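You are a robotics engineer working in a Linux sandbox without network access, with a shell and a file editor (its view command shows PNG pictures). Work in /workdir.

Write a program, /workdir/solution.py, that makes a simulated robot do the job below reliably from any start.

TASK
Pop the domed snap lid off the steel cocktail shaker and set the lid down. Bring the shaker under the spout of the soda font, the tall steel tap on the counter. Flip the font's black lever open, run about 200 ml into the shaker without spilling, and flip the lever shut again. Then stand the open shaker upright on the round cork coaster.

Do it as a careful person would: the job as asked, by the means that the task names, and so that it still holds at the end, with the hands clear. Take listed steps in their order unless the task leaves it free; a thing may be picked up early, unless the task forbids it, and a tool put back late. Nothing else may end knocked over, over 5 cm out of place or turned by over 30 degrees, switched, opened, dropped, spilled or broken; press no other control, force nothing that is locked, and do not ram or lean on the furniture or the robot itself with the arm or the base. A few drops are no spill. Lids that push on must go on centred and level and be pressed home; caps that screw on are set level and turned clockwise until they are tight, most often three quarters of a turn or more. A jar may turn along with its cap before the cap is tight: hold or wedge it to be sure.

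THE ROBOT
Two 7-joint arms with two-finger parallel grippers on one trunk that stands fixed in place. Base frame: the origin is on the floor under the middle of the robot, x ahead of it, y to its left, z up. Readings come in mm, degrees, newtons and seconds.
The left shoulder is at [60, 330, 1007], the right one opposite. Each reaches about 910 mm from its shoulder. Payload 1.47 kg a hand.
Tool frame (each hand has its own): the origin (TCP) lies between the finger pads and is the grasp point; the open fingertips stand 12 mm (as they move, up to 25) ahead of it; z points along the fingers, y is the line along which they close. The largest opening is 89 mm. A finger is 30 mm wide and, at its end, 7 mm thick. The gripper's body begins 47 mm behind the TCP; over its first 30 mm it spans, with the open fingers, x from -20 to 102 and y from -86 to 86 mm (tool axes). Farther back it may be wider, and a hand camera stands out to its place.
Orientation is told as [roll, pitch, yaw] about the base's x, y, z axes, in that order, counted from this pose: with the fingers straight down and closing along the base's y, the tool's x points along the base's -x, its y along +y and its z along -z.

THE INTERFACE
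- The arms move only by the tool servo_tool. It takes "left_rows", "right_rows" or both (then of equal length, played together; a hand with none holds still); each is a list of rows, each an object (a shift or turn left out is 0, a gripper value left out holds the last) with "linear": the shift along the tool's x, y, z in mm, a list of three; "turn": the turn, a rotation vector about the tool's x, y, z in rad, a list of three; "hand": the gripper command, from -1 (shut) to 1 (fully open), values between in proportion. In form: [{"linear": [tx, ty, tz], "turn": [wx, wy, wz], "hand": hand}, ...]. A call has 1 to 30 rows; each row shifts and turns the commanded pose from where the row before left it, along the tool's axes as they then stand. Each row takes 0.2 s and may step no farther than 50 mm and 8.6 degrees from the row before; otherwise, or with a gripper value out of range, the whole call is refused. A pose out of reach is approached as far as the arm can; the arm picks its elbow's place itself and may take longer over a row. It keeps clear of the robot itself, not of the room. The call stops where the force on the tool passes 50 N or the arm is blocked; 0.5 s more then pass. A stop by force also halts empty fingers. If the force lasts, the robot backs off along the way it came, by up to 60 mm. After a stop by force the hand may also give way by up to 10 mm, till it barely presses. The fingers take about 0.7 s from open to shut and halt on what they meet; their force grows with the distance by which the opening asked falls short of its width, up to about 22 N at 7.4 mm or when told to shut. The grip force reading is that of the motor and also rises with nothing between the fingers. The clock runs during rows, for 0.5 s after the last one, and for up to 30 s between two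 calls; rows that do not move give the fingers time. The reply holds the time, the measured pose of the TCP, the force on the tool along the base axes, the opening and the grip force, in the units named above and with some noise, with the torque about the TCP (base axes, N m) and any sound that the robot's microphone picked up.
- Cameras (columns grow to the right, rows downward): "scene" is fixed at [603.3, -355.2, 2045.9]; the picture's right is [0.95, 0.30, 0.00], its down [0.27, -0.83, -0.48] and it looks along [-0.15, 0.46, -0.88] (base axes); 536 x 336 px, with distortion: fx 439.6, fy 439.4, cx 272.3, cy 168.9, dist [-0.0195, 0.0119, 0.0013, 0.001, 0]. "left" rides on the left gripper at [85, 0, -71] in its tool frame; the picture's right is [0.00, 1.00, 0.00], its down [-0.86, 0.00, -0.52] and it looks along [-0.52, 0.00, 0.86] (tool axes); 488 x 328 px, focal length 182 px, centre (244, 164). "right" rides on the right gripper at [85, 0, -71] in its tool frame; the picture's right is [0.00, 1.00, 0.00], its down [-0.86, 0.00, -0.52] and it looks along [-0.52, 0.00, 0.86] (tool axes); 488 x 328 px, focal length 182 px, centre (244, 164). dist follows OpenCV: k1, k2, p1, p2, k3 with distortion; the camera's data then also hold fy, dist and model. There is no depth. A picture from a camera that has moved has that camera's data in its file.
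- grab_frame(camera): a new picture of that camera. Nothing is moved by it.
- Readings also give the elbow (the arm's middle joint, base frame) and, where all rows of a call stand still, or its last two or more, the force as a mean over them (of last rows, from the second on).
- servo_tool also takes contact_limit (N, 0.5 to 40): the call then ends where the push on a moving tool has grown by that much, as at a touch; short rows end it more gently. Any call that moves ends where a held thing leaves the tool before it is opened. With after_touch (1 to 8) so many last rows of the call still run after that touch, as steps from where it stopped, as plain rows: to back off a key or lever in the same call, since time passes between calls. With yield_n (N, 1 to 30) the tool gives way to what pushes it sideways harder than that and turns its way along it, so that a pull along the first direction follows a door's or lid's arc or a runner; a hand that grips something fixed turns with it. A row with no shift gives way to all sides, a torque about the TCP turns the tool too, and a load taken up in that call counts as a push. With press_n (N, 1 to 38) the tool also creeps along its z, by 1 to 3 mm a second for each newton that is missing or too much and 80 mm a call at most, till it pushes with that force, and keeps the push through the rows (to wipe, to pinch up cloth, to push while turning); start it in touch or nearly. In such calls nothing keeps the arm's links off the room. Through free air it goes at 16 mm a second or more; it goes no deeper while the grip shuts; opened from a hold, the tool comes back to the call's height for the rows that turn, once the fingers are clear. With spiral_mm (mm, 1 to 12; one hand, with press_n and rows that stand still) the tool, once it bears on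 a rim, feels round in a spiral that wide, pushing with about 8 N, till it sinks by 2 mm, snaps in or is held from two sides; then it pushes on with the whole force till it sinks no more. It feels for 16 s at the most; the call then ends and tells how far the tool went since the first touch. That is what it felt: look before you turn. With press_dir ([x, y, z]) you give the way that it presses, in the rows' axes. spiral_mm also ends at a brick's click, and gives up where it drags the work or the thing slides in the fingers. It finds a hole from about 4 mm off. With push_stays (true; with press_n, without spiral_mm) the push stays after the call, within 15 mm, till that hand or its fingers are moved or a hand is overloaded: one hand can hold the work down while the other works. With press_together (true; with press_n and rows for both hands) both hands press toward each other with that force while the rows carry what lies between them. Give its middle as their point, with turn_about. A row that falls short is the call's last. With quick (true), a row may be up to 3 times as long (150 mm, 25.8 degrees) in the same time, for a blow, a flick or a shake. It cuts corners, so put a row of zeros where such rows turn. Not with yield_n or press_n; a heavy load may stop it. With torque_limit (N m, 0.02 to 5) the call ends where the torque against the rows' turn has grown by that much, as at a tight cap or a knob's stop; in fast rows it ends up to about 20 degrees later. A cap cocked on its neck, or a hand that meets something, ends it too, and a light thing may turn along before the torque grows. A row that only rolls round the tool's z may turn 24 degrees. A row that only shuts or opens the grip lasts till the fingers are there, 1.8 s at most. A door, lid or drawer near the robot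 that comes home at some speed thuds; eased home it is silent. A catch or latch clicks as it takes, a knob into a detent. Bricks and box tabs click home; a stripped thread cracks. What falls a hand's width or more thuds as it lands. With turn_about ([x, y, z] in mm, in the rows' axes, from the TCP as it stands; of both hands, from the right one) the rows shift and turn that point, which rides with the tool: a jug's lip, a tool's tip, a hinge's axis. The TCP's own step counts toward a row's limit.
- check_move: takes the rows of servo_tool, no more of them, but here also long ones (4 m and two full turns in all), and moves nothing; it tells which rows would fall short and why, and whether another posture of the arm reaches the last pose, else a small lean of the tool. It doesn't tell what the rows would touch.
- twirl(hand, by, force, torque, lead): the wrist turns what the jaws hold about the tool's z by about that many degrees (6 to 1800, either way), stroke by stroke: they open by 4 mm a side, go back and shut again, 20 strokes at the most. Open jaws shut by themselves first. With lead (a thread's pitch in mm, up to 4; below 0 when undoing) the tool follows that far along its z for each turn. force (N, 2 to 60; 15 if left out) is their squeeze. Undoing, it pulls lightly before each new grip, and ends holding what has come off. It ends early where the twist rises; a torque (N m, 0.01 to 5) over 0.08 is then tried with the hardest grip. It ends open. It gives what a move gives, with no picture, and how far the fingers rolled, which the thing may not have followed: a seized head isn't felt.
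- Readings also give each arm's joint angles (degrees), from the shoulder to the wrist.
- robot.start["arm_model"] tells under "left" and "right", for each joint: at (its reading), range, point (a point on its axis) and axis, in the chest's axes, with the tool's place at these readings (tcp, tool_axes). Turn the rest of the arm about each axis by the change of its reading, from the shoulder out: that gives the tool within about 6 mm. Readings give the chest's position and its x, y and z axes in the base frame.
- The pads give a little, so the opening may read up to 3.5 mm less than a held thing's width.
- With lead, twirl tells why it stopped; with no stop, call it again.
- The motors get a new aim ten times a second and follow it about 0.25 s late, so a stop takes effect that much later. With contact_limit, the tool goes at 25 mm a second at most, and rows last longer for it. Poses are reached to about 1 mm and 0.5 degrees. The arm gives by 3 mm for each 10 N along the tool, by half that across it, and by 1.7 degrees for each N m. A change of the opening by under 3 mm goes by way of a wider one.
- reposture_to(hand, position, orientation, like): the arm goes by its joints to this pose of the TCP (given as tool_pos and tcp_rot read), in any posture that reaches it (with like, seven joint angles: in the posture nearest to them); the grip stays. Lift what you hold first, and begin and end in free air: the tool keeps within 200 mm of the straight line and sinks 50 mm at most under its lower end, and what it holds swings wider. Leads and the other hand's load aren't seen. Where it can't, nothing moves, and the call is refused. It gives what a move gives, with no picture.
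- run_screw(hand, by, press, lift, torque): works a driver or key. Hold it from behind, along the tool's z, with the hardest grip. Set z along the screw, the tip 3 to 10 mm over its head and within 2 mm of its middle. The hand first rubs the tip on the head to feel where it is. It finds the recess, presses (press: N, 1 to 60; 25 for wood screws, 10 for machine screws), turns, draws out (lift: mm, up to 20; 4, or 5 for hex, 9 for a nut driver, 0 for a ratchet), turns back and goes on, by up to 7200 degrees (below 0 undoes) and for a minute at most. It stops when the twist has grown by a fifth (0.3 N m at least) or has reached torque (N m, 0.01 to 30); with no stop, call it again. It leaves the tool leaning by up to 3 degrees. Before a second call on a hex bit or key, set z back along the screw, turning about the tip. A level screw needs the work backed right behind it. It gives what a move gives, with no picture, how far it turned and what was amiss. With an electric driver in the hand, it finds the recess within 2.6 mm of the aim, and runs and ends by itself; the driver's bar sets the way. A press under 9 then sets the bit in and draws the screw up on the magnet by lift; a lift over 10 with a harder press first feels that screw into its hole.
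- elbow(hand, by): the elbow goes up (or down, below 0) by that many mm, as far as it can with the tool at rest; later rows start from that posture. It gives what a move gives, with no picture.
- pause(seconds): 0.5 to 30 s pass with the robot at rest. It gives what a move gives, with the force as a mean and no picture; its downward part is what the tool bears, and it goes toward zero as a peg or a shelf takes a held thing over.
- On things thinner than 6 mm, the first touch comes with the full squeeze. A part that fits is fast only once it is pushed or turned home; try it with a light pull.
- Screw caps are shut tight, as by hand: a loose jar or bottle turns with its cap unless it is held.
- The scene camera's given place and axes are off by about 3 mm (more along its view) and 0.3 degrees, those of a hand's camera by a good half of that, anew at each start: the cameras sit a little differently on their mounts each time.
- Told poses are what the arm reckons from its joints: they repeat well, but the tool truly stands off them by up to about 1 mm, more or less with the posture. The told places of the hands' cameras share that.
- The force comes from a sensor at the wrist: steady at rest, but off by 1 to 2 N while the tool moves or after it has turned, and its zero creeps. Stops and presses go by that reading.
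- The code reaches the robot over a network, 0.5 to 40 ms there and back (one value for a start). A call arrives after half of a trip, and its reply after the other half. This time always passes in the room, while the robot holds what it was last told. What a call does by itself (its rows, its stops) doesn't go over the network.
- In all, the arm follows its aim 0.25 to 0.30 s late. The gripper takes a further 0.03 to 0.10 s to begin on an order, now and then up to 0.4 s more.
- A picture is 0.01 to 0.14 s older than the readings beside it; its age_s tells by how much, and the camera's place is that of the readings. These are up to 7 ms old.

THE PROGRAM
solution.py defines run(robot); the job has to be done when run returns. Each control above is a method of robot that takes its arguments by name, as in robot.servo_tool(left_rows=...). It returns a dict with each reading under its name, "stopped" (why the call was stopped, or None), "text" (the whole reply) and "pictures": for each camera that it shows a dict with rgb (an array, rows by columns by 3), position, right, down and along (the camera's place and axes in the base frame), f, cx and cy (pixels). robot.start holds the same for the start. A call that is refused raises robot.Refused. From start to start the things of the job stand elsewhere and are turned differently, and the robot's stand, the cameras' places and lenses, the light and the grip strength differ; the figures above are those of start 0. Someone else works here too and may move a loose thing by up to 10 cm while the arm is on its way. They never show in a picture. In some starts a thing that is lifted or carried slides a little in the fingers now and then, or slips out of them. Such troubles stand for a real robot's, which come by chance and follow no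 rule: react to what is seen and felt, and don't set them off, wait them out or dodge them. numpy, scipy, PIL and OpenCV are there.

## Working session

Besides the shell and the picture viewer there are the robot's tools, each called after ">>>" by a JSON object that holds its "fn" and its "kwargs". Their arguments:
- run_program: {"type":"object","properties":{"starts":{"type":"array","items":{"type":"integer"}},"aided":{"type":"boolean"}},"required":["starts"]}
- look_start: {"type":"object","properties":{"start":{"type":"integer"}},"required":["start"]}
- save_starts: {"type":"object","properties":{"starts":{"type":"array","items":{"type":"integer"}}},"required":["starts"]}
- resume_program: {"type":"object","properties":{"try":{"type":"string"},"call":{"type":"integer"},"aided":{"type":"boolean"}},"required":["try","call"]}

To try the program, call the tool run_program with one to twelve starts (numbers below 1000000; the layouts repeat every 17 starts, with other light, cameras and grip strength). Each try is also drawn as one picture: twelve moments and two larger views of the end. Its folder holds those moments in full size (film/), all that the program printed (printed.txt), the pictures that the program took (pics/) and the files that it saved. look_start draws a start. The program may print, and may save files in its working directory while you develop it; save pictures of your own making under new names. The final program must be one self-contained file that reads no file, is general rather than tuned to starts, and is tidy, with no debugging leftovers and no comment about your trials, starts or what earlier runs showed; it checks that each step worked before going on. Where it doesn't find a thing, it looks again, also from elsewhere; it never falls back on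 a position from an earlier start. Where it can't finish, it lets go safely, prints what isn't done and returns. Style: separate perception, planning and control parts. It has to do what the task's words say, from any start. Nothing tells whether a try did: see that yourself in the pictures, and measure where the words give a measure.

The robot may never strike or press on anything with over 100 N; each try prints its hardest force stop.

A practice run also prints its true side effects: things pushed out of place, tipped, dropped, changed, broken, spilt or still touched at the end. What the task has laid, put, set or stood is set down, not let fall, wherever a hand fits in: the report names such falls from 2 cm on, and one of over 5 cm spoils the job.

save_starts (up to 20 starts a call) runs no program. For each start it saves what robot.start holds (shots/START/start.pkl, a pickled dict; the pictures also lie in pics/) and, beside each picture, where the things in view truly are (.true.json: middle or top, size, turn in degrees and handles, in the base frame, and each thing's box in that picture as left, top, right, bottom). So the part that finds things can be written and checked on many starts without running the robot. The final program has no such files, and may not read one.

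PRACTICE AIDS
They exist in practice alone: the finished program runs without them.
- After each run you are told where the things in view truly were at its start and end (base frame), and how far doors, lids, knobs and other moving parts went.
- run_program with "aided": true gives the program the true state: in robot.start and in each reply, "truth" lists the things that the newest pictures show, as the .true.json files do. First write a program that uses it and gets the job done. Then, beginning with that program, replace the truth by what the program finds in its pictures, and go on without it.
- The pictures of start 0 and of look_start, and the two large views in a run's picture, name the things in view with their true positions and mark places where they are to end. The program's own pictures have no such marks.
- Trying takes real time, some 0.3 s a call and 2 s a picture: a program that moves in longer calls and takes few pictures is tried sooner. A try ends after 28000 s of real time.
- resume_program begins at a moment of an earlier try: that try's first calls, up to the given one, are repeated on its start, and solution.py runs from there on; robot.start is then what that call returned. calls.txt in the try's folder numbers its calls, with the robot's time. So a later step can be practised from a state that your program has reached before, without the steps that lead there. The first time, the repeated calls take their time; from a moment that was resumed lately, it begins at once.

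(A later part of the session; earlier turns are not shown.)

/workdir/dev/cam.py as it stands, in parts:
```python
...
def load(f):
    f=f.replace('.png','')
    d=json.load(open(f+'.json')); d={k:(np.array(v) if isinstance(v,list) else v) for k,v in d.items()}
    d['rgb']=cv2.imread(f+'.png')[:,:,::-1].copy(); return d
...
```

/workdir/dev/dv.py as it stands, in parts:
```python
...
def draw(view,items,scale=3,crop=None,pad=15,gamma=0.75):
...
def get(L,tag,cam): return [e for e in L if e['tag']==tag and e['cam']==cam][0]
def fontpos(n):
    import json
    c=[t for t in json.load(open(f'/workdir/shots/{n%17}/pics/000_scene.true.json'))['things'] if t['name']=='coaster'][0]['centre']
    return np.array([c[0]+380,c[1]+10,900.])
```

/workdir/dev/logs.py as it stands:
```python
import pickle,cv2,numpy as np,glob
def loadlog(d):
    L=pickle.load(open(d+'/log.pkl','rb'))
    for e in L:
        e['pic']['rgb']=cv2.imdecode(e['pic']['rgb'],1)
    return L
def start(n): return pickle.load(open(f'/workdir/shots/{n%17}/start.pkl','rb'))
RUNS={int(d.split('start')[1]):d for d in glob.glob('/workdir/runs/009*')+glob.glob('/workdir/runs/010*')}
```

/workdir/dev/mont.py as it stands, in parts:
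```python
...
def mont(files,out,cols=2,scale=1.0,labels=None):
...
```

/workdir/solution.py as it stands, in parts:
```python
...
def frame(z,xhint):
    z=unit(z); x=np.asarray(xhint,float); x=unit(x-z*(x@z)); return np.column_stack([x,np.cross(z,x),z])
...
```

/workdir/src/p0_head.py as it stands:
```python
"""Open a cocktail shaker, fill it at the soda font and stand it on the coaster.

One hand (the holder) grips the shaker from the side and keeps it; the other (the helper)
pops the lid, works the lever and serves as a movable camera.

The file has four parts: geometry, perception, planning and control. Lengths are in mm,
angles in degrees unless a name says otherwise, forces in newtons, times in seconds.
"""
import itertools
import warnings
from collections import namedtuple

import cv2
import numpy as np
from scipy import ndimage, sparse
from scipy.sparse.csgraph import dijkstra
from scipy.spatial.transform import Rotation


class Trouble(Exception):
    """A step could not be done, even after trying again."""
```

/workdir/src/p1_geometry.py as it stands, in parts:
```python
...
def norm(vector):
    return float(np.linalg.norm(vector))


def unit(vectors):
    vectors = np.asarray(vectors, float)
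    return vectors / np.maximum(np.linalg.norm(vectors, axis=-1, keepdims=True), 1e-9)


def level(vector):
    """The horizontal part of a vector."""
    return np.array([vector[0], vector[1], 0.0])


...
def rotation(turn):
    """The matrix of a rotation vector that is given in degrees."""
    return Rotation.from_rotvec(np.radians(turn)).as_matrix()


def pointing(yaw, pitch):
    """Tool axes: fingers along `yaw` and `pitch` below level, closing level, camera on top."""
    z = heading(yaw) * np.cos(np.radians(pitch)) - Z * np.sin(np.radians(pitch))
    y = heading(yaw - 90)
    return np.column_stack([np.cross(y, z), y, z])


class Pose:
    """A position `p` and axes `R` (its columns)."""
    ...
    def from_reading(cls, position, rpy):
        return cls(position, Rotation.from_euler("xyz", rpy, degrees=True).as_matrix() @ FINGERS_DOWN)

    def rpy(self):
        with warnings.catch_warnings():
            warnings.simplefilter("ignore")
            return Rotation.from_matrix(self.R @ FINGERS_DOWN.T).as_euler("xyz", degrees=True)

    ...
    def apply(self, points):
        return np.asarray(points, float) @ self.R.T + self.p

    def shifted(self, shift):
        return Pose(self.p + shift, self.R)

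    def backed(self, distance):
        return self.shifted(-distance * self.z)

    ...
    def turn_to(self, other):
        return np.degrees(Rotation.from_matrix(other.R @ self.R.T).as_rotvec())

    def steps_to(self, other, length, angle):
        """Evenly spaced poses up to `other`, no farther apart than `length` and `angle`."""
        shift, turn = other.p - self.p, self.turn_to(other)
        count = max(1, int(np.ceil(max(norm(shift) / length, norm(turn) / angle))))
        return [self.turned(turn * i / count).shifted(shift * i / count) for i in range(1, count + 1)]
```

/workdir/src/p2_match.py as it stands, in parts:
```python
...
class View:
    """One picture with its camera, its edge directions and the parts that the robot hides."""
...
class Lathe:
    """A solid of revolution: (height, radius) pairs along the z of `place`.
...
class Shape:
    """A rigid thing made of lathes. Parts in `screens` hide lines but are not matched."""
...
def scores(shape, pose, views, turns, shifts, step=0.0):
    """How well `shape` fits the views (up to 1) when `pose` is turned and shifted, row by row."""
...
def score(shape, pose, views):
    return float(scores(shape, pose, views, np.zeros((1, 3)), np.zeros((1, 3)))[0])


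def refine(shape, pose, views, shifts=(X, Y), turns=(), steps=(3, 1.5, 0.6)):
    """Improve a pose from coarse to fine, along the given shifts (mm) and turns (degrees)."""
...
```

View /workdir/view/m.png

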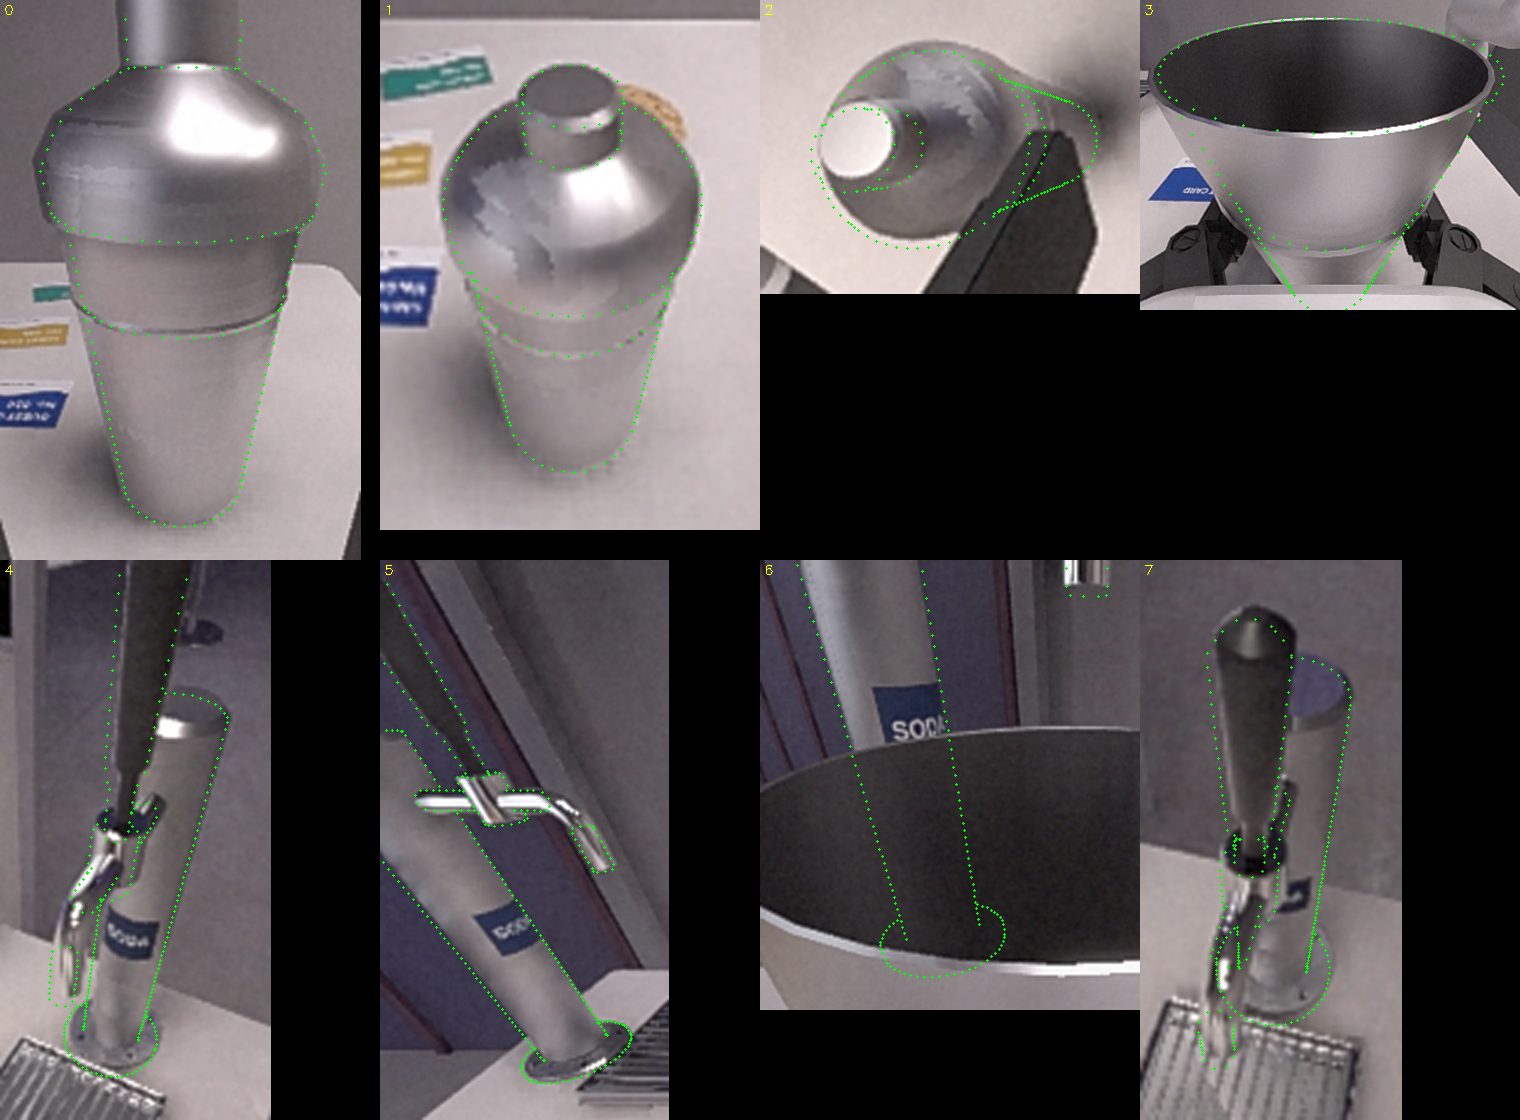

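```bash
cd /workdir; cat > dev/fitshape.py <<'E'
exec(open('/workdir/dev/dv.py').read())
import time
def tube(a,b,r):
    a,b=np.array([a[0],0,a[1]],float),np.array([b[0],0,b[1]],float); z=unit(b-a)
    return Lathe([(0,r),(norm(b-a),r)],place=Pose(a,np.column_stack([np.cross(Y,z),Y,z])))
def mk_shaker(q):
    tin=Lathe([(0,q['r0']),(q['h1'],q['r1']),(150,q['r2'])],(0,1,2))
    lid=Lathe([(q['s0'],q['l0']),(q['s1'],q['l1']),(q['s2'],q['l2']),(q['s3'],q['l3']),(q['s4'],q['l4']),(q['s5'],q['l4']),(q['s6'],q['l6'])],(0,4,6))
    return {'shut':Shape([tin,lid]),'open':Shape([tin])}
def mk_font(q):
    col=Lathe([(0,q['fr']),(q['fh'],q['fr']),(q['fh']+.1,q['cr']),(q['ch'],q['cr'])],(1,3),Pose([q['cx'],0,0]))
    valve=Lathe([(q['v0'],q['vr']),(q['v1'],q['vr'])],(1,),Pose([55,0,0]))
    handle=Lathe([(2,q['hr0']),(q['hh1'],q['hr0']),(q['hh1']+6,q['hr1']),(q['hh2'],q['hr2']),(q['hh3'],q['hr3'])],(),Pose([55,0,268]))
    r=q['pr']
    return {'font':Shape([col,valve,handle,tube((q['sx'],q['s0']),(q['sx'],q['s1']),r),tube((q['sx'],q['s1']),(q['bx'],q['bz']),r),tube((q['bx'],q['bz']),(q['px'],q['pz']),r),tube((q['px'],q['pz']),(105,q['pz']),r)],spacing=4)}
which=sys.argv[1]; obs=[]
for n in (1,2,3,6,9,12,14,15):
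    L=loadlog(RUNS[n]); F=fontpos(n); S=F+[-350,190,0]
    sel=[('pre','left','shut',S),('high','left','shut',S),('over','right','shut',S),('open','left','open',S)] if which=='s' else [('font1','right','font',F),('high','left','font',F),('font2','right','font',F),('pre','left','font',F)][:3]
    for tag,cam,k,p in sel: obs.append([View(get(L,tag,cam)['pic']),k,Pose(p),p,tag])
if which=='s': q=dict(r0=31.5,h1=107,r1=40,r2=43,s0=140,l0=46,s1=152,l1=47.5,s2=164,l2=41,s3=173,l3=30,s4=179,l4=17,s5=197,s6=199,l6=15); mk=mk_shaker
else: q=dict(fr=45,fh=6,cr=27,ch=298,cx=130,v0=240,v1=272,vr=12,hr0=6,hh1=30,hr1=9,hh2=114,hr2=12,hh3=122,hr3=5,pr=7,sx=0,s0=202,s1=232,bx=6,bz=247,px=22,pz=255); mk=mk_font
def total(q,step):
    sh=mk(q); z=np.zeros((1,3)); return np.mean([scores(sh[k],p,[v],z,z,step)[0] for v,k,p,_,_ in obs])
for it,(d,st) in enumerate([(1,2),(1,1.5),(.5,1),(.5,.5)]):
    sh=mk(q)
    for o in obs:
        v=o[0]; o[2]=refine(sh[o[1]],o[2],[v],(X,Y,Z),steps=(1.2,.5) if it==0 else (.3,)).pose
    m=np.mean([o[2].p-o[3] for o in obs],0)
    best=total(q,st)
    for k in q:
        for sg in(1,-1):
            moved=False
            for _ in range(3):
                t=dict(q); t[k]+=sg*d; s=total(t,st)
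                if s>best+3e-4: q,best,moved=t,s,True
                else: break
            if moved: break
    print(it,round(best,3),m.round(1),q,flush=True)
for tag in {o[4] for o in obs}: E=np.array([o[2].p-o[3] for o in obs if o[4]==tag]); print(tag,E.mean(0).round(1),E.std(0).round(1),np.round([score(mk(q)[o[1]],o[2],[o[0]]) for o in obs if o[4]==tag],2))
mont([draw(o[0],[(mk(q)[o[1]],o[2])],crop=(380,520)) for o in obs[:8]],f'view/{which}.png',4)
E
(python3 dev/fitshape.py s > /tmp/s.txt &  python3 dev/fitshape.py f > /tmp/f.txt; wait); cat /tmp/s.txt /tmp/f.txt
```

```text
0 0.545 [-0.3  1.2  1.8] {'r0': 30.5, 'h1': 108, 'r1': 41, 'r2': 43, 's0': 140, 'l0': 46, 's1': 153, 'l1': 47.5, 's2': 165, 'l2': 41, 's3': 172, 'l3': 30, 's4': 179, 'l4': 16, 's5': 198, 's6': 199, 'l6': 15}
1 0.54 [-0.1  1.2  2.1] {'r0': 30.5, 'h1': 108, 'r1': 41, 'r2': 43, 's0': 140, 'l0': 46, 's1': 153, 'l1': 47.5, 's2': 165, 'l2': 41, 's3': 172, 'l3': 30, 's4': 179, 'l4': 16, 's5': 198, 's6': 199, 'l6': 15}
2 0.531 [-0.   1.2  2.3] {'r0': 30.5, 'h1': 108, 'r1': 41, 'r2': 43, 's0': 139.5, 'l0': 46, 's1': 153, 'l1': 47.5, 's2': 165.5, 'l2': 41, 's3': 172, 'l3': 30, 's4': 179, 'l4': 16, 's5': 198.5, 's6': 199, 'l6': 15}
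3 0.516 [-0.   1.1  2.3] {'r0': 30.5, 'h1': 108, 'r1': 41, 'r2': 43, 's0': 139.5, 'l0': 46, 's1': 153, 'l1': 47.5, 's2': 165.5, 'l2': 41, 's3': 172, 'l3': 29.5, 's4': 179, 'l4': 16, 's5': 198.5, 's6': 199, 'l6': 15}
over [ 0.5 -0.   3. ] [1.5 1.3 1.8] [0.72 0.7  0.69 0.72 0.71 0.73 0.67 0.72]
high [0.2 4.2 4.5] [1.1 2.7 1.9] [0.53 0.52 0.53 0.49 0.52 0.51 0.55 0.5 ]
open [0.3 1.2 1.1] [1.2 3.  1.8] [0.38 0.34 0.35 0.36 0.37 0.38 0.36 0.33]
pre [-1.1 -1.   0.7] [1.9 5.4 1.9] [0.51 0.5  0.48 0.43 0.4  0.48 0.52 0.34]
0 0.398 [ 2.5 -0.7  1.3] {'fr': 45, 'fh': 3, 'cr': 26, 'ch': 296, 'cx': 130, 'v0': 241, 'v1': 274, 'vr': 13, 'hr0': 4, 'hh1': 31, 'hr1': 7, 'hh2': 115, 'hr2': 12, 'hh3': 122, 'hr3': 5, 'pr': 7, 'sx': 0, 's0': 202, 's1': 232, 'bx': 6, 'bz': 246, 'px': 21, 'pz': 256}
1 0.426 [ 2.6 -1.2  1.2] {'fr': 45, 'fh': 3, 'cr': 26, 'ch': 295, 'cx': 130, 'v0': 241, 'v1': 274, 'vr': 13, 'hr0': 4, 'hh1': 31, 'hr1': 7, 'hh2': 115, 'hr2': 11, 'hh3': 122, 'hr3': 5, 'pr': 7, 'sx': -1, 's0': 203, 's1': 232, 'bx': 6, 'bz': 246, 'px': 21, 'pz': 256}
2 0.423 [ 2.1 -1.4  1.7] {'fr': 45, 'fh': 3, 'cr': 26, 'ch': 295, 'cx': 130, 'v0': 241, 'v1': 274, 'vr': 13, 'hr0': 4, 'hh1': 31, 'hr1': 7.5, 'hh2': 115, 'hr2': 11, 'hh3': 122, 'hr3': 5, 'pr': 7, 'sx': -1, 's0': 203, 's1': 232, 'bx': 6, 'bz': 246, 'px': 20.5, 'pz': 256}
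3 0.424 [ 2.2 -1.4  1.8] {'fr': 45, 'fh': 3, 'cr': 26, 'ch': 295, 'cx': 130, 'v0': 241, 'v1': 274, 'vr': 13, 'hr0': 4, 'hh1': 31, 'hr1': 7.5, 'hh2': 115, 'hr2': 11, 'hh3': 122, 'hr3': 5, 'pr': 7, 'sx': -1, 's0': 203, 's1': 232, 'bx': 6, 'bz': 246, 'px': 20.5, 'pz': 256}
font2 [ 1.6 -0.7  1.5] [2.  1.5 1.8] [0.41 0.34 0.38 0.39 0.37 0.37 0.35 0.36]
font1 [ 1.5 -0.8  1.4] [2.5 1.4 1.6] [0.44 0.42 0.44 0.45 0.44 0.44 0.41 0.43]
high [ 3.4 -2.7  2.5] [1.8 2.1 2.2] [0.48 0.48 0.48 0.44 0.45 0.45 0.49 0.44]
```

```bash
cd /workdir; python3 - <<'E'
s=open('dev/fitshape.py').read()
s=s.replace("for n in (1,2,3,6,9,12,14,15):","for n in range(1,16):")
s=s.replace("    m=np.mean([o[2].p-o[3] for o in obs],0)\n","""    m=np.mean([o[2].p-o[3] for o in obs],0)
    for tag in {o[4] for o in obs}:
        mm=np.mean([o[2].p-o[3] for o in obs if o[4]==tag],0)
        for o in obs:
            if o[4]==tag: o[2]=o[2].shifted(-mm)
""")
s=s.replace("refine(sh[o[1]],o[2],[v],(X,Y,Z),steps=(1.2,.5) if it==0 else (.3,))","refine(sh[o[1]],o[2],[v],(X,Y,Z) if it>2 else (lambda d:(unit(np.cross(d,Z+.1*X)),np.cross(d,unit(np.cross(d,Z+.1*X)))))(unit(o[2].p+(150 if which=='s' else 250)*Z-v.eye)),steps=(1.2,.5) if it==0 else (.3,))")
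s=s.replace("[(1,2),(1,1.5),(.5,1),(.5,.5)]","[(1,3),(1,2),(.5,1.5),(.5,1),(.3,.5)]")
open('dev/fitshape.py','w').write(s)
E
(python3 dev/fitshape.py s > /tmp/s.txt &  python3 dev/fitshape.py f > /tmp/f.txt; wait); tail -n 6 /tmp/s.txt /tmp/f.txt | cut -c1-330
```

```text
==> /tmp/s.txt <==
over [ 0. -0. -0.] [1.3 1.3 1.9] [0.73 0.72 0.71 0.76 0.74 0.74 0.72 0.71 0.74 0.72 0.64 0.74 0.69 0.7
 0.73]
pre [ 0. -0. -0.] [1.2 1.9 1.7] [0.53 0.53 0.56 0.52 0.5  0.39 0.55 0.46 0.54 0.36 0.46 0.53 0.54 0.56
 0.32]
high [ 0. -0. -0.] [1.1 2.2 1.6] [0.49 0.47 0.48 0.47 0.45 0.44 0.46 0.47 0.47 0.48 0.42 0.46 0.46 0.5
 0.44]

==> /tmp/f.txt <==
high [ 0. -0.  0.] [1.4 1.2 2. ] [0.45 0.42 0.44 0.45 0.42 0.43 0.43 0.44 0.39 0.43 0.41 0.44 0.44 0.45
 0.41]
font2 [-0. -0.  0.] [1.8 1.4 1.7] [0.38 0.32 0.35 0.35 0.31 0.37 0.36 0.36 0.36 0.37 0.35 0.36 0.38 0.32
 0.35]
font1 [-0.  0. -0.] [1.7 1.5 1.8] [0.42 0.41 0.4  0.39 0.38 0.42 0.41 0.41 0.42 0.42 0.4  0.43 0.42 0.39
 0.41]
```

View /workdir/view/f.png

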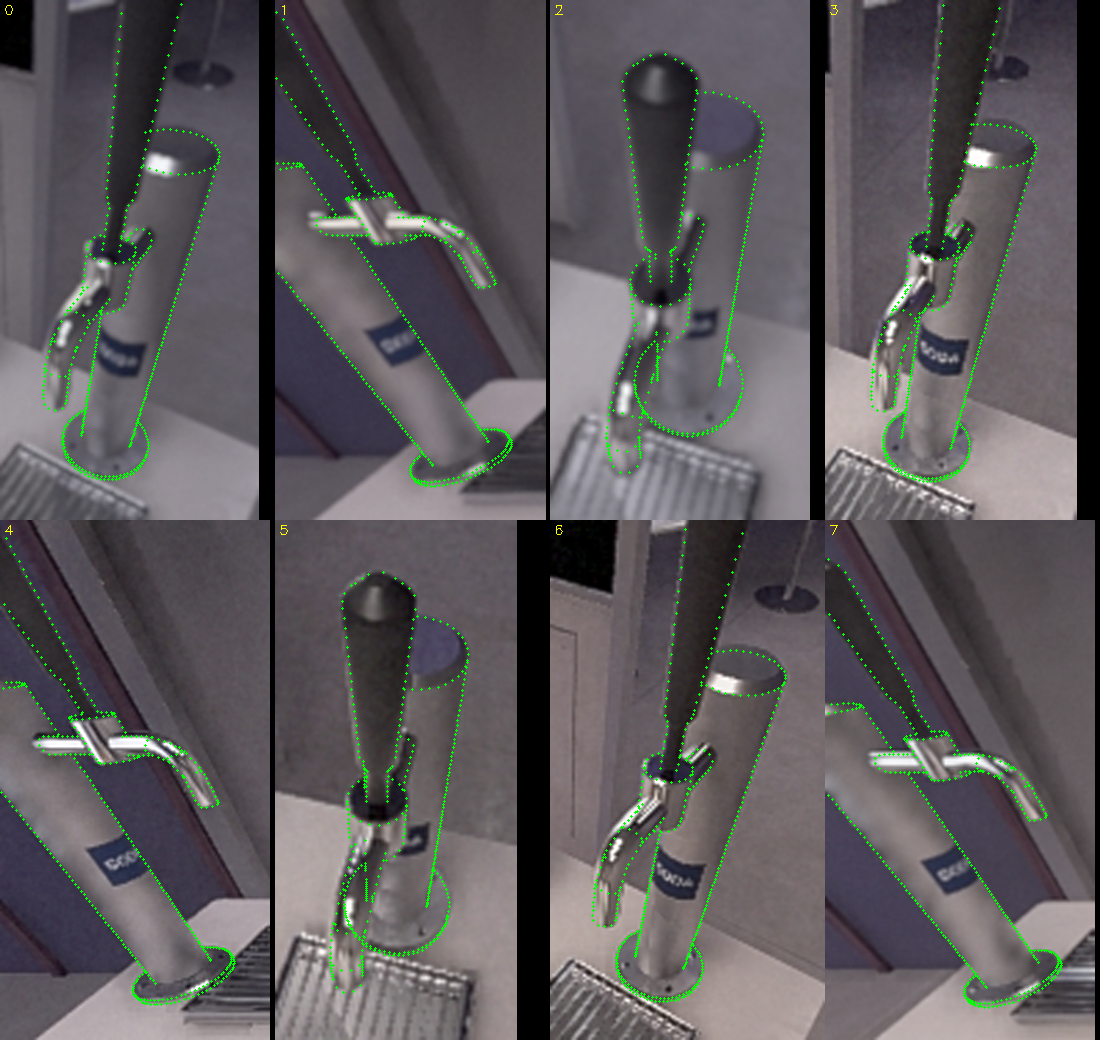

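```bash
cd /workdir; grep "^4" /tmp/s.txt /tmp/f.txt | cut -c1-420; cat > src/p5_kin.py <<'E'
# ======================================================================================
# Planning: arm postures
# ======================================================================================


class Kinematics:
    """One arm's joint model. Joint angles are in degrees."""

    WEIGHTS = np.array([0.5, 1, 0.5, 1, 1, 1, 0.3])

    def __init__(self, model, chest):
        self.rest = np.array(model["at"], float)
        self.lowest, self.highest = np.array(model["range"], float).T
        self.axes = unit(model["axis"]) @ chest.R.T
        self.pivots = chest.apply(model["point"])
        self.tool = chest @ Pose(model["tcp"], Rotation.from_matrix(np.transpose(model["tool_axes"])).as_matrix())
        self.shoulder = self.pivots[0]

    def forward(self, joints):
        """The tool's pose, and each joint's axis and a point on it."""
        carried, axes, pivots = Pose([0, 0, 0]), [], []
        for axis, pivot, turn in zip(self.axes, self.pivots, rotation(self.axes * (joints - self.rest)[:, None])):
            axes.append(carried.R @ axis)
            pivots.append(carried.apply(pivot))
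            carried = carried @ Pose(pivot - turn @ pivot, turn)
        return carried @ self.tool, np.array(axes), np.array(pivots)

    def solve(self, goal, joints, liked=None, rounds=30):
        """Joints that reach `goal` from `joints` by the least motion, and the miss in mm."""
        joints = np.array(joints, float)
        give = np.ones(7) if liked is None else self.WEIGHTS ** -2
        for left in range(rounds, 0, -1):
            tool, axes, pivots = self.forward(joints)
            error = np.r_[goal.p - tool.p, 200 * np.radians(tool.turn_to(goal))]
            drawn = liked is not None and left > rounds / 4
            if norm(error) < 0.5 and not drawn:
                break
            jacobian = np.vstack([np.cross(axes, tool.p - pivots).T, 200 * axes.T])
            pull = 0.3 * np.radians(liked - joints) if drawn else np.zeros(7)
            damped = (jacobian * give) @ jacobian.T + 80 * np.eye(6)
            change = np.degrees(pull + give * (jacobian.T @ np.linalg.solve(damped, error - jacobian @ pull)))
            joints = np.clip(joints + change * min(1, 20 / np.abs(change).max()), self.lowest, self.highest)
        return joints, norm(error)

    def posture(self, goal, liked):
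        """Joints that reach `goal` and stay near the `liked` ones, and the miss in mm."""
        return self.solve(goal, liked, np.array(liked, float), rounds=60)

    def follow(self, joints, goals):
        """The joints after straight moves through `goals`, and the worst strain on the way."""
        worst = 0.0
        for goal in goals:
            for step in self.forward(joints)[0].steps_to(goal, 60, 15):
                joints, miss = self.solve(step, joints, rounds=10)
                worst = max(worst, self.strain(joints, miss))
        return joints, worst

    def strain(self, joints, miss=0.0):
        """Near 0 for an easy posture, 1 or more close to a joint's stop or beyond reach."""
        room = np.minimum(joints - self.lowest, self.highest - joints).min()
        return max(0.0, (30 - room) / 20) ** 2 + max(0.0, miss - 1)


E
cat > dev/k4.py <<'E'
exec(open('/workdir/dev/dv.py').read()); exec(open('/workdir/src/p5_kin.py').read())
import time
st=start(2); ch=Pose(st['chest position'],np.array(st['chest axes']).T)
K={h:Kinematics(st['arm_model'][h],ch) for h in('left','right')}
HOLD=np.array([75,28,-90,145,95,110,-145.]); HELP=np.array([45,5,-10,95,0,45,10.])
for h,p,y,pt,lk in [('right',(380,-220,1320),40,22,HELP),('right',(350,-200,1330),35,25,HELP),('right',(450,-380,1330),65,25,HELP),('right',(420,-60,1330),30,45,HELP),('left',(430,300,1280),-65,10,HOLD),('left',(450,280,1270),-65,12,HOLD),('left',(400,300,1300),-60,15,HOLD),('left',(560,330,1300),-90,15,HOLD),('left',(380,100,1330),-45,20,HOLD)]:
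    t=time.time(); q,e=K[h].posture(Pose(p,pointing(y,pt)),lk); T,A,P=K[h].forward(q); print(h,p,y,pt,q.round(),round(e,1),'elbow',P[3].round(),'wrist',P[4].round(),round(time.time()-t,3))
print(st['left_joint angles'],st['right_joint angles'])
E
python3 dev/k4.py; head -8 runs/010_start2/printed.txt | cut -c1-260
```

```text
/tmp/s.txt:4 0.456 [ 0.2 -0.   0.2] {'r0': 32.0, 'h1': 109.8, 'r1': 41.3, 'r2': 44, 's0': 141.0, 'l0': 48, 's1': 155.8, 'l1': 47.5, 's2': 167.5, 'l2': 41, 's3': 173.5, 'l3': 30, 's4': 181.0, 'l4': 15.7, 's5': 200.0, 's6': 200, 'l6': 15.5}
/tmp/f.txt:4 0.397 [ 1.2 -0.7 -0.5] {'fr': 45, 'fh': 6, 'cr': 26, 'ch': 296.5, 'cx': 131, 'v0': 244, 'v1': 277, 'vr': 13, 'hr0': 4.5, 'hh1': 33, 'hr1': 7.0, 'hh2': 117.5, 'hr2': 11, 'hh3': 124, 'hr3': 5, 'pr': 7, 'sx': 0, 's0': 205, 's1': 232, 'bx': 6, 'bz': 247, 'px': 21, 'pz': 254.3}
right (380, -220, 1320) 40 22 [ 35. -62. -14. 136.   9.  40. -24.] 0.2 elbow [-126. -475. 1189.] wrist [ 165. -361. 1348.] 0.007
right (350, -200, 1330) 35 25 [ 33. -64.  -7. 135.   3.  44. -10.] 0.2 elbow [-137. -466. 1184.] wrist [ 133. -335. 1367.] 0.007
right (450, -380, 1330) 65 25 [ 53. -44. -54.  98.  23.  79. -64.] 0.1 elbow [ -15. -501. 1239.] wrist [ 287. -566. 1404.] 0.007
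right (420, -60, 1330) 30 45 [ 37. -28.   2. 103.  -6.  60.  10.] 0.1 elbow [ -12. -382. 1291.] wrist [ 230. -185. 1452.] 0.007
left (430, 300, 1280) -65 10 [  93.   36. -150.  124.   94.  126.  -99.] 0.1 elbow [  79.  193. 1271.] wrist [ 260.  487. 1335.] 0.007
left (450, 280, 1270) -65 12 [  94.   37. -147.  124.   95.  122.  -99.] 0.0 elbow [  78.  186. 1267.] wrist [ 281.  465. 1333.] 0.007
left (400, 300, 1300) -60 15 [  96.   42. -158.  123.   90.  126.  -94.] 0.1 elbow [  64.  171. 1258.] wrist [ 216.  467. 1369.] 0.007
left (560, 330, 1300) -90 15 [  7.  30. -61.  65. 103. 136. -94.] 0.0 elbow [ 231.  355. 1249.] wrist [ 484.  567. 1368.] 0.007
left (380, 100, 1330) -45 20 [ 117.   74. -158.  128.   97.   99.  -58.] 0.1 elbow [ -46.   83. 1134.] wrist [ 161.  228. 1377.] 0.007
[48.2, -36.5, -24.2, 99.7, -15.5, 113.6, -158.0] [35.5, 3.4, 4.2, 33.6, -0.4, 142.8, -140.5]
plan [ 37. -31.  -4. 120.  -4.  51.   3.] 0.0
t 3.5 right pos [445.0, -95.4, 1229.9] rot [0.1, 39.9, -148.6] F [0.4, -0.1, 0.2] T [0.0, 0.05, 0.03] w 88.7 0.0 q [35.5, -31.1, -2.9, 119.7, -2.9, 51.6, 2.1] err 0.4
  SNAP survey right [('cocktail shaker', [360.0, 70.0, 975.0], 0), ('coaster', [330.0, -130.0, 903.0], 0), ('shaker lid', [360.0, 70.0, 1069.0], 0)]
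plan [  99.   38. -139.  140.   85.  138. -124.]
t 6.7 left pos [359.8, 199.8, 1160.3] rot [1.5, 84.8, 91.8] F [0.3, 0.5, -0.4] T [-0.07, -0.01, -0.11] w 88.7 0.1 q [96.9, 39.7, -138.1, 140.3, 85.9, 140.2, -124.0] err 0.4
  SNAP high left [('cocktail shaker', [360.0, 70.0, 975.0], 0), ('coaster', [330.0, -130.0, 903.0], 0), ('shaker lid', [360.0, 70.0, 1069.0], 0)]
t 8.4 right pos [349.5, 56.6, 1224.4] rot [0.1, 34.9, -126.6] F [0.2, -0.2, 0.1] T [0.02, 0.02, 0.03] w 88.7 0.1 q [45.7, -22.2, 5.7, 110.7, 3.6, 56.5, -2.7] err 0.4
  SNAP over right [('cocktail shaker', [360.0, 70.0, 975.0], 0), ('coaster', [330.0, -130.0, 903.0], 0), ('shaker lid', [360.0, 70.0, 1069.0], 0)]
```

```bash
cd /workdir; cat > src/p3_things.py <<'E'
# ======================================================================================
# Perception: the things of the job
# ======================================================================================


def pipe(start, end, radius):
    """A straight tube between two points of the x-z plane."""
    start, end = np.array([start[0], 0.0, start[1]]), np.array([end[0], 0.0, end[1]])
    z = unit(end - start)
    return Lathe([(0, radius), (norm(end - start), radius)], place=Pose(start, np.column_stack([np.cross(Y, z), Y, z])))


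# The shaker, its lid and the coaster have their origins in the middle of their undersides.
TIN_HEIGHT, TIN_RADIUS = 150.0, 44.0
LID_SEAT, LID_RADIUS = 141.0, 48.0
COASTER_RADIUS, COASTER_THICKNESS = 50.0, 6.0
LID_PROFILE = [(0, LID_RADIUS), (14.5, 47.5), (26.5, 41), (32.5, 30), (40, 16), (59, 16)]
TIN = Lathe([(0, 32), (109.5, 41.3), (TIN_HEIGHT, TIN_RADIUS)], creases=(0, 1, 2))
OPEN_SHAKER = Shape([TIN])
SHUT_SHAKER = Shape([TIN, Lathe(LID_PROFILE, (0, 4, 5), Pose(LID_SEAT * Z))])
LID = Shape([Lathe(LID_PROFILE, (0, 4, 5))])
COASTER = Shape([Lathe([(0, COASTER_RADIUS), (COASTER_THICKNESS, COASTER_RADIUS)])])

# The font has its origin on the counter under the spout, and its x towards the column.
SPOUT_HEIGHT, TRAY_HEIGHT, TRAY_RADIUS = 204.0, 18.0, 106.0
LEVER_PIVOT = np.array([55.0, 0.0, 268.0])
COLUMN = Lathe([(0, 45), (6, 45), (6.1, 26), (297, 26)], (1, 3), Pose(130 * X))
VALVE = Lathe([(243, 13), (276, 13)], (1,), Pose(level(LEVER_PIVOT)))
HANDLE = Lathe([(8, 4.5), (33, 4.5), (39, 7), (117, 11), (124, 5)], (), Pose(LEVER_PIVOT))
SPOUT = [pipe(a, b, 7) for a, b in itertools.pairwise([(0, SPOUT_HEIGHT), (0, 232), (6, 247), (21, 255), (105, 255)])]
FONT = Shape([COLUMN, VALVE, HANDLE, *SPOUT], spacing=4)


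E
cat > src/p7_body.py <<'E'
# ======================================================================================
# Control: arms and cameras
# ======================================================================================

ROW_TIME, MOST_ROWS, FULL_OPENING = 0.2, 30, 89.0


def box(xs, ys, zs):
    return np.array(list(itertools.product(xs, ys, zs)), float)


class Arm:
    """One arm: its readings, and moves to poses in the base frame."""

    def __init__(self, body, side):
        start = body.robot.start
        self.body, self.side = body, side
        self.model = Kinematics(start["arm_model"][side], Pose(start["chest position"], np.transpose(start["chest axes"])))
        self.aim = self.pose

    def reading(self, name):
        return self.body.readings[f"{self.side}_{name}"]

    @property
    def pose(self):
        return Pose.from_reading(self.reading("tool_pos"), self.reading("tcp_rot"))

    @property
    def joints(self):
        return np.array(self.reading("joint angles"), float)

    @property
    def width(self):
        return self.reading("width")

    def play(self, poses, opening=None, **options):
        """Pass through `poses`, one to a row. Returns why the arm stopped short, or None."""
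        rows = []
        for before, pose in itertools.pairwise([self.aim, *poses]):
            rows.append({"linear": ((pose.p - before.p) @ before.R).tolist(),
                         "turn": (np.radians(before.turn_to(pose)) @ before.R).tolist()})
        if opening is not None:
            rows[0]["hand"] = float(np.clip(2 * opening / FULL_OPENING - 1, -1, 1))
        for first in range(0, len(rows), MOST_ROWS):
            reply = self.body.call("servo_tool", **{f"{self.side}_rows": rows[first:first + MOST_ROWS]}, **options)
            stop = reply["stopped"] or ("out of reach" if "out of reach" in reply["text"] else None)
            if stop:
                self.aim = self.pose
                return stop
        self.aim = poses[-1]
        return None

    def move(self, goal, speed=150.0, opening=None, touch=None):
        """Go straight to `goal`; with `touch`, stop where a push of that many newtons is felt."""
        if norm(self.aim.p - self.pose.p) > 2.5 or norm(self.aim.turn_to(self.pose)) > 1.5:
            self.aim = self.pose
        poses = self.aim.steps_to(goal, speed * ROW_TIME, min(8.0, 1 + speed / 20))
        return self.play([*poses, goal], opening, **({"contact_limit": touch} if touch else {}))

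    def grip(self, opening):
        self.play([self.aim], opening)
        return self.width

    def swing(self, goal, liked):
        """Go through free air to `goal`, ending in a posture like the `liked` one."""
        joints, miss = self.model.posture(goal, liked)
        if miss > 3:
            return False
        try:
            self.body.call("reposture_to", hand=self.side, position=goal.p.tolist(),
                           orientation=goal.rpy().tolist(), like=joints.tolist())
            self.aim = goal
            self.play([goal])
        except self.body.robot.Refused:
            if self.model.follow(self.joints, [goal])[1] < 1:
                self.move(goal)
        if norm(self.pose.p - goal.p) > 8:
            self.aim = self.pose
            return False
        return True

    def outline(self, own_camera):
        """Convex point sets that cover the arm, as far as a camera can see it."""
        pad, tip = self.width / 2, 14 + 12 * np.sqrt(max(0.0, 1 - self.width / FULL_OPENING))
        parts = [box((-25, 34), (-50, 50), (-130, -47))]
        for sign in (-1, 1):
            knuckle = box((-17, 17), (sign * pad, sign * (pad + 24)), (tip - 48,))
            parts.append(np.vstack([knuckle, box((-16, 16), (sign * pad, sign * (pad + 9)), (tip,))]))
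            parts.append(np.vstack([knuckle, box((-20, 20), (sign * 20, sign * (pad + 44)), (-52,))]))
        if own_camera:
            return [self.pose.apply(part) for part in parts]
        parts.append(box((0, 105), (-25, 25), (-120, -55)))
        pivots = self.model.forward(self.joints)[2]
        chain = [self.model.shoulder - 270 * Z, *pivots[[0, 2, 3, 4, 6]], self.pose.backed(110).p]
        ball = 62 * unit([corner for corner in box(*[(-1, 0, 1)] * 3) if corner.any()])
        return [self.pose.apply(part) for part in parts] + [np.vstack([a + ball, b + ball]) for a, b in itertools.pairwise(chain)]


class Body:
    """The robot with its newest readings."""

    def __init__(self, robot):
        self.robot = robot
        self.readings = dict(robot.start)
        self.left, self.right = Arm(self, "left"), Arm(self, "right")

    @property
    def time(self):
        return self.readings["time"]

    def call(self, control, **arguments):
        reply = getattr(self.robot, control)(**arguments)
        self.readings.update(reply)
        return reply

    def view(self, camera, picture):
        return View(picture, [part for arm in (self.left, self.right) for part in arm.outline(arm.side == camera)])

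    def start_views(self):
        return {camera: self.view(camera, picture) for camera, picture in self.robot.start["pictures"].items()}

    def look(self, *cameras):
        return [self.view(camera, self.call("grab_frame", camera=camera)["pictures"][camera]) for camera in cameras]


E
cat > dev/rec.py <<'E'


import pickle as _pk
class _Rec:
    def __init__(s,r): s._r=r; s.start=r.start; s.Refused=r.Refused; s.log=[('start',{},s._pack(r.start))]
    def _pack(s,o):
        o=dict(o); o['pictures']={c:{**p,'rgb':cv2.imencode('.png',p['rgb'])[1]} for c,p in (o.get('pictures') or {}).items()}; return o
    def __getattr__(s,n):
        def f(**k):
            try: o=getattr(s._r,n)(**k)
            except s.Refused as e: s.log.append((n,k,str(e))); print('REFUSED',n,e); raise
            s.log.append((n,k,s._pack(o))); return o
        return f
_run=run
def run(robot):
    r=_Rec(robot)
    try: _run(r)
    finally: _pk.dump(r.log,open('rec.pkl','wb'))
E
cat > dev/g1.py <<'E'
HOLD=np.array([75,28,-90,145,95,110,-145.]); HELP=np.array([45,5,-10,95,0,45,10.])
def run(robot):
    b=Body(robot)
    print(b.right.swing(Pose((440,-320,1320),pointing(60,27)),HELP),b.left.swing(Pose((440,330,1270),pointing(-68,15)),HOLD),b.right.joints.round(),b.left.joints.round())
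    b.look('right','left','scene')
E
cat src/p0_head.py src/p1_geometry.py src/p2_match.py src/p3_things.py src/p5_kin.py src/p7_body.py dev/g1.py dev/rec.py > solution.py; python3 -c "import solution"
```

```text
(no output)
```

>>> {"fn": "run_program", "kwargs": {"starts": [4,7,11,12,13,16], "aided": true}}

```text
start 4: the program ran to its end; ended at 10 s after 7 calls; force stops 0; side effects: none; picture: runs/011_start4/film.png
truly, at the start (base frame, mm): cocktail shaker middle [460.0, 120.0, 975.0], turned -90.0 degrees; coaster middle [430.0, -80.0, 903.0], turned -90.0 degrees; shaker lid middle [460.0, 120.0, 1069.0], turned -90.0 degrees; guest card middle [570.0, -150.0, 900.0], turned 17.0 degrees
truly, at the end (base frame, mm): cocktail shaker middle [460.0, 120.0, 975.0], turned -90.0 degrees; coaster middle [430.0, -80.0, 903.0], turned -90.0 degrees; shaker lid middle [460.0, 120.0, 1069.0], turned -90.0 degrees; yellow-banded cup middle [590.0, 400.0, 941.0], turned -90.0 degrees; muddler middle [585.0, 250.0, 914.0], turned -82.0 degrees; green-banded cup middle [615.0, 520.0, 941.0], turned -90.0 degrees
True True [-14. -26. -14. 107.  57.  92. -81.] [  81.   31. -141.  115.   89.  130. -104.]

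start 7: the program ran to its end; ended at 10 s after 7 calls; force stops 0; side effects: none; picture: runs/011_start7/film.png
truly, at the start (base frame, mm): cocktail shaker middle [360.0, 20.0, 975.0], turned -90.0 degrees; coaster middle [330.0, -180.0, 903.0], turned -90.0 degrees; yellow-banded cup middle [490.0, 300.0, 941.0], turned -90.0 degrees; shaker lid middle [360.0, 20.0, 1069.0], turned -90.0 degrees; green-banded cup middle [515.0, 420.0, 941.0], turned -90.0 degrees; muddler middle [485.0, 150.0, 914.0], turned -82.0 degrees; red-banded cup middle [500.0, 550.0, 941.0], turned -90.0 degrees; blue-banded cup middle [630.0, 480.0, 941.0], turned -90.0 degrees
truly, at the end (base frame, mm): cocktail shaker middle [360.0, 20.0, 975.0], turned -90.0 degrees; coaster middle [330.0, -180.0, 903.0], turned -90.0 degrees; yellow-banded cup middle [490.0, 300.0, 941.0], turned -90.0 degrees; green-banded cup middle [515.0, 420.0, 941.0], turned -90.0 degrees; soda font lever middle [765.0, -170.0, 1246.0], turned to 0.0 degrees (shut 0.0, open 40.0); shaker lid middle [360.0, 20.0, 1069.0], turned -90.0 degrees; red-banded cup middle [500.0, 550.0, 941.0], turned -90.0 degrees; muddler middle [485.0, 150.0, 914.0], turned -82.0 degrees; blue-banded cup middle [630.0, 480.0, 941.0], turned -90.0 degrees; lid middle [840.0, 360.0, 1129.0], turned -85.0 degrees; guest card middle [470.0, -250.0, 900.0], turned 17.0 degrees; lid middle [840.0, 230.0, 1118.0], turned -98.0 degrees
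truly, parts that move: soda font lever turns from 0 (shut) to 40 (open) degrees: 0 at the start, 0 to 0 on the way, 0 at the end
True True [-14. -26. -14. 107.  57.  92. -81.] [  81.   31. -141.  115.   89.  130. -103.]

start 11: the program ran to its end; ended at 7 s after 7 calls; force stops 0; side effects: none; picture: runs/011_start11/film.png
truly, at the start (base frame, mm): cocktail shaker middle [360.0, 70.0, 975.0], turned -90.0 degrees; coaster middle [330.0, -130.0, 903.0], turned -90.0 degrees; shaker lid middle [360.0, 70.0, 1069.0], turned -90.0 degrees; yellow-banded cup middle [490.0, 350.0, 941.0], turned -90.0 degrees; green-banded cup middle [515.0, 470.0, 941.0], turned -90.0 degrees; muddler middle [485.0, 200.0, 914.0], turned -82.0 degrees; red-banded cup middle [500.0, 600.0, 941.0], turned -90.0 degrees
truly, at the end (base frame, mm): cocktail shaker middle [360.0, 70.0, 975.0], turned -90.0 degrees; coaster middle [330.0, -130.0, 903.0], turned -90.0 degrees; yellow-banded cup middle [490.0, 350.0, 941.0], turned -90.0 degrees; shaker lid middle [360.0, 70.0, 1069.0], turned -90.0 degrees; green-banded cup middle [515.0, 470.0, 941.0], turned -90.0 degrees; muddler middle [485.0, 200.0, 914.0], turned -82.0 degrees; soda font lever middle [765.0, -120.0, 1246.0], turned to 0.0 degrees (shut 0.0, open 40.0); lid middle [840.0, 280.0, 1118.0], turned -98.0 degrees; lid middle [840.0, 410.0, 1129.0], turned -85.0 degrees; blue-banded cup middle [630.0, 530.0, 941.0], turned -90.0 degrees; red-banded cup middle [500.0, 600.0, 941.0], turned -90.0 degrees; guest card middle [470.0, -200.0, 900.0], turned 17.0 degrees
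truly, parts that move: soda font lever turns from 0 (shut) to 40 (open) degrees: 0 at the start, 0 to 0 on the way, 0 at the end
True True [-14. -26. -14. 107.  57.  92. -81.] [  81.   31. -140.  115.   89.  130. -104.]

start 12: the program ran to its end; ended at 7 s after 7 calls; force stops 0; side effects: none; picture: runs/011_start12/film.png
truly, at the start (base frame, mm): cocktail shaker middle [360.0, 70.0, 975.0], turned -90.0 degrees; coaster middle [330.0, -130.0, 903.0], turned -90.0 degrees; shaker lid middle [360.0, 70.0, 1069.0], turned -90.0 degrees; yellow-banded cup middle [490.0, 350.0, 941.0], turned -90.0 degrees; green-banded cup middle [515.0, 470.0, 941.0], turned -90.0 degrees; muddler middle [485.0, 200.0, 914.0], turned -82.0 degrees; guest card middle [470.0, -200.0, 900.0], turned 17.0 degrees; red-banded cup middle [500.0, 600.0, 941.0], turned -90.0 degrees; guest card middle [500.0, -100.0, 900.0], turned 8.0 degrees
truly, at the end (base frame, mm): cocktail shaker middle [360.0, 70.0, 975.0], turned -90.0 degrees; coaster middle [330.0, -130.0, 903.0], turned -90.0 degrees; yellow-banded cup middle [490.0, 350.0, 941.0], turned -90.0 degrees; shaker lid middle [360.0, 70.0, 1069.0], turned -90.0 degrees; green-banded cup middle [515.0, 470.0, 941.0], turned -90.0 degrees; muddler middle [485.0, 200.0, 914.0], turned -82.0 degrees; soda font lever middle [765.0, -120.0, 1246.0], turned to 0.0 degrees (shut 0.0, open 40.0); lid middle [840.0, 280.0, 1118.0], turned -98.0 degrees; lid middle [840.0, 410.0, 1129.0], turned -85.0 degrees; blue-banded cup middle [630.0, 530.0, 941.0], turned -90.0 degrees; red-banded cup middle [500.0, 600.0, 941.0], turned -90.0 degrees; guest card middle [470.0, -200.0, 900.0], turned 17.0 degrees
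truly, parts that move: soda font lever turns from 0 (shut) to 40 (open) degrees: 0 at the start, 0 to 0 on the way, 0 at the end
True True [-14. -26. -14. 106.  57.  92. -81.] [  80.   31. -140.  115.   89.  131. -103.]

start 13: the program ran to its end; ended at 7 s after 7 calls; force stops 0; side effects: none; picture: runs/011_start13/film.png
truly, at the start (base frame, mm): cocktail shaker middle [360.0, 70.0, 975.0], turned -90.0 degrees; coaster middle [330.0, -130.0, 903.0], turned -90.0 degrees; shaker lid middle [360.0, 70.0, 1069.0], turned -90.0 degrees; yellow-banded cup middle [490.0, 350.0, 941.0], turned -90.0 degrees; green-banded cup middle [515.0, 470.0, 941.0], turned -90.0 degrees; muddler middle [485.0, 200.0, 914.0], turned -82.0 degrees; red-banded cup middle [500.0, 600.0, 941.0], turned -90.0 degrees
truly, at the end (base frame, mm): cocktail shaker middle [360.0, 70.0, 975.0], turned -90.0 degrees; coaster middle [330.0, -130.0, 903.0], turned -90.0 degrees; yellow-banded cup middle [490.0, 350.0, 941.0], turned -90.0 degrees; shaker lid middle [360.0, 70.0, 1069.0], turned -90.0 degrees; green-banded cup middle [515.0, 470.0, 941.0], turned -90.0 degrees; muddler middle [485.0, 200.0, 914.0], turned -82.0 degrees; soda font lever middle [765.0, -120.0, 1246.0], turned to 0.0 degrees (shut 0.0, open 40.0); lid middle [840.0, 280.0, 1118.0], turned -98.0 degrees; lid middle [840.0, 410.0, 1129.0], turned -85.0 degrees; blue-banded cup middle [630.0, 530.0, 941.0], turned -90.0 degrees; red-banded cup middle [500.0, 600.0, 941.0], turned -90.0 degrees; guest card middle [470.0, -200.0, 900.0], turned 17.0 degrees
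truly, parts that move: soda font lever turns from 0 (shut) to 40 (open) degrees: 0 at the start, 0 to 0 on the way, 0 at the end
True True [-10. -27. -16. 107.  56.  90. -80.] [  81.   31. -140.  115.   89.  130. -104.]

start 16: the program ran to its end; ended at 7 s after 7 calls; force stops 0; side effects: none; picture: runs/011_start16/film.png
truly, at the start (base frame, mm): cocktail shaker middle [360.0, 20.0, 975.0], turned -90.0 degrees; coaster middle [330.0, -180.0, 903.0], turned -90.0 degrees; yellow-banded cup middle [490.0, 300.0, 941.0], turned -90.0 degrees; green-banded cup middle [515.0, 420.0, 941.0], turned -90.0 degrees; shaker lid middle [360.0, 20.0, 1069.0], turned -90.0 degrees; red-banded cup middle [500.0, 550.0, 941.0], turned -90.0 degrees; muddler middle [485.0, 150.0, 914.0], turned -82.0 degrees; blue-banded cup middle [630.0, 480.0, 941.0], turned -90.0 degrees; lid middle [840.0, 360.0, 1129.0], turned -85.0 degrees; lid middle [840.0, 230.0, 1118.0], turned -98.0 degrees
truly, at the end (base frame, mm): cocktail shaker middle [360.0, 20.0, 975.0], turned -90.0 degrees; coaster middle [330.0, -180.0, 903.0], turned -90.0 degrees; yellow-banded cup middle [490.0, 300.0, 941.0], turned -90.0 degrees; green-banded cup middle [515.0, 420.0, 941.0], turned -90.0 degrees; soda font lever middle [765.0, -170.0, 1246.0], turned to 0.0 degrees (shut 0.0, open 40.0); shaker lid middle [360.0, 20.0, 1069.0], turned -90.0 degrees; red-banded cup middle [500.0, 550.0, 941.0], turned -90.0 degrees; muddler middle [485.0, 150.0, 914.0], turned -82.0 degrees; blue-banded cup middle [630.0, 480.0, 941.0], turned -90.0 degrees; lid middle [840.0, 360.0, 1129.0], turned -85.0 degrees; guest card middle [470.0, -250.0, 900.0], turned 17.0 degrees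; lid middle [840.0, 230.0, 1118.0], turned -98.0 degrees
truly, parts that move: soda font lever turns from 0 (shut) to 40 (open) degrees: 0 at the start, 0 to 0 on the way, 0 at the end
True True [-14. -26. -14. 107.  57.  91. -81.] [  81.   31. -141.  115.   89.  130. -103.]
```

```bash
cd /workdir; cat >> dev/dv.py <<'E'
for f in sorted(glob.glob('/workdir/src/p[5-8]*.py')): exec(compile(open(f).read(),f,'exec'))
def unpack(o):
    o=dict(o); o['pictures']={c:{**p,'rgb':cv2.imdecode(p['rgb'],1)} for c,p in o['pictures'].items()}; return o
class Fake:
    class Refused(Exception): pass
    def __init__(s,st): s.start=st
def recviews(d):
    "start views, then every grabbed view: (index, camera, View, reply)"
    log=pickle.load(open(d+'/rec.pkl','rb')); b=Body(Fake(unpack(log[0][2]))); out=[(0,c,v,b.robot.start) for c,v in b.start_views().items()]
    for i,(n,k,o) in enumerate(log[1:],1):
        if isinstance(o,str): continue
        o=unpack(o); b.readings.update(o)
        if n=='grab_frame': out.append((i,k['camera'],b.view(k['camera'],o['pictures'][k['camera']]),dict(b.readings)))
    return out
def logview(n,e):
    b=Body(Fake(start(n))); b.readings.update(e['state']); return b.view(e['cam'],e['pic'])
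def masked(v):
    im=v.rgb[:,:,::-1].astype(np.uint8).copy(); c,_=cv2.findContours((v.clear<.5).astype(np.uint8),cv2.RETR_LIST,cv2.CHAIN_APPROX_NONE); cv2.drawContours(im,c,-1,(0,0,255),1); return im
E
cat > dev/v5.py <<'E'
exec(open('/workdir/dev/dv.py').read())
ims=[]
for n in(4,7):
    V=recviews(f'runs/011_start{n}'); print([(i,c) for i,c,_,_ in V]); ims+=[masked(v) for _,c,v,_ in V]
mont(ims,'view/m.png',3,0.9)
E
python3 dev/v5.py
```

```text
[(0, 'scene'), (0, 'right'), (0, 'left'), (5, 'right'), (6, 'left'), (7, 'scene')]
[(0, 'scene'), (0, 'right'), (0, 'left'), (5, 'right'), (6, 'left'), (7, 'scene')]
```

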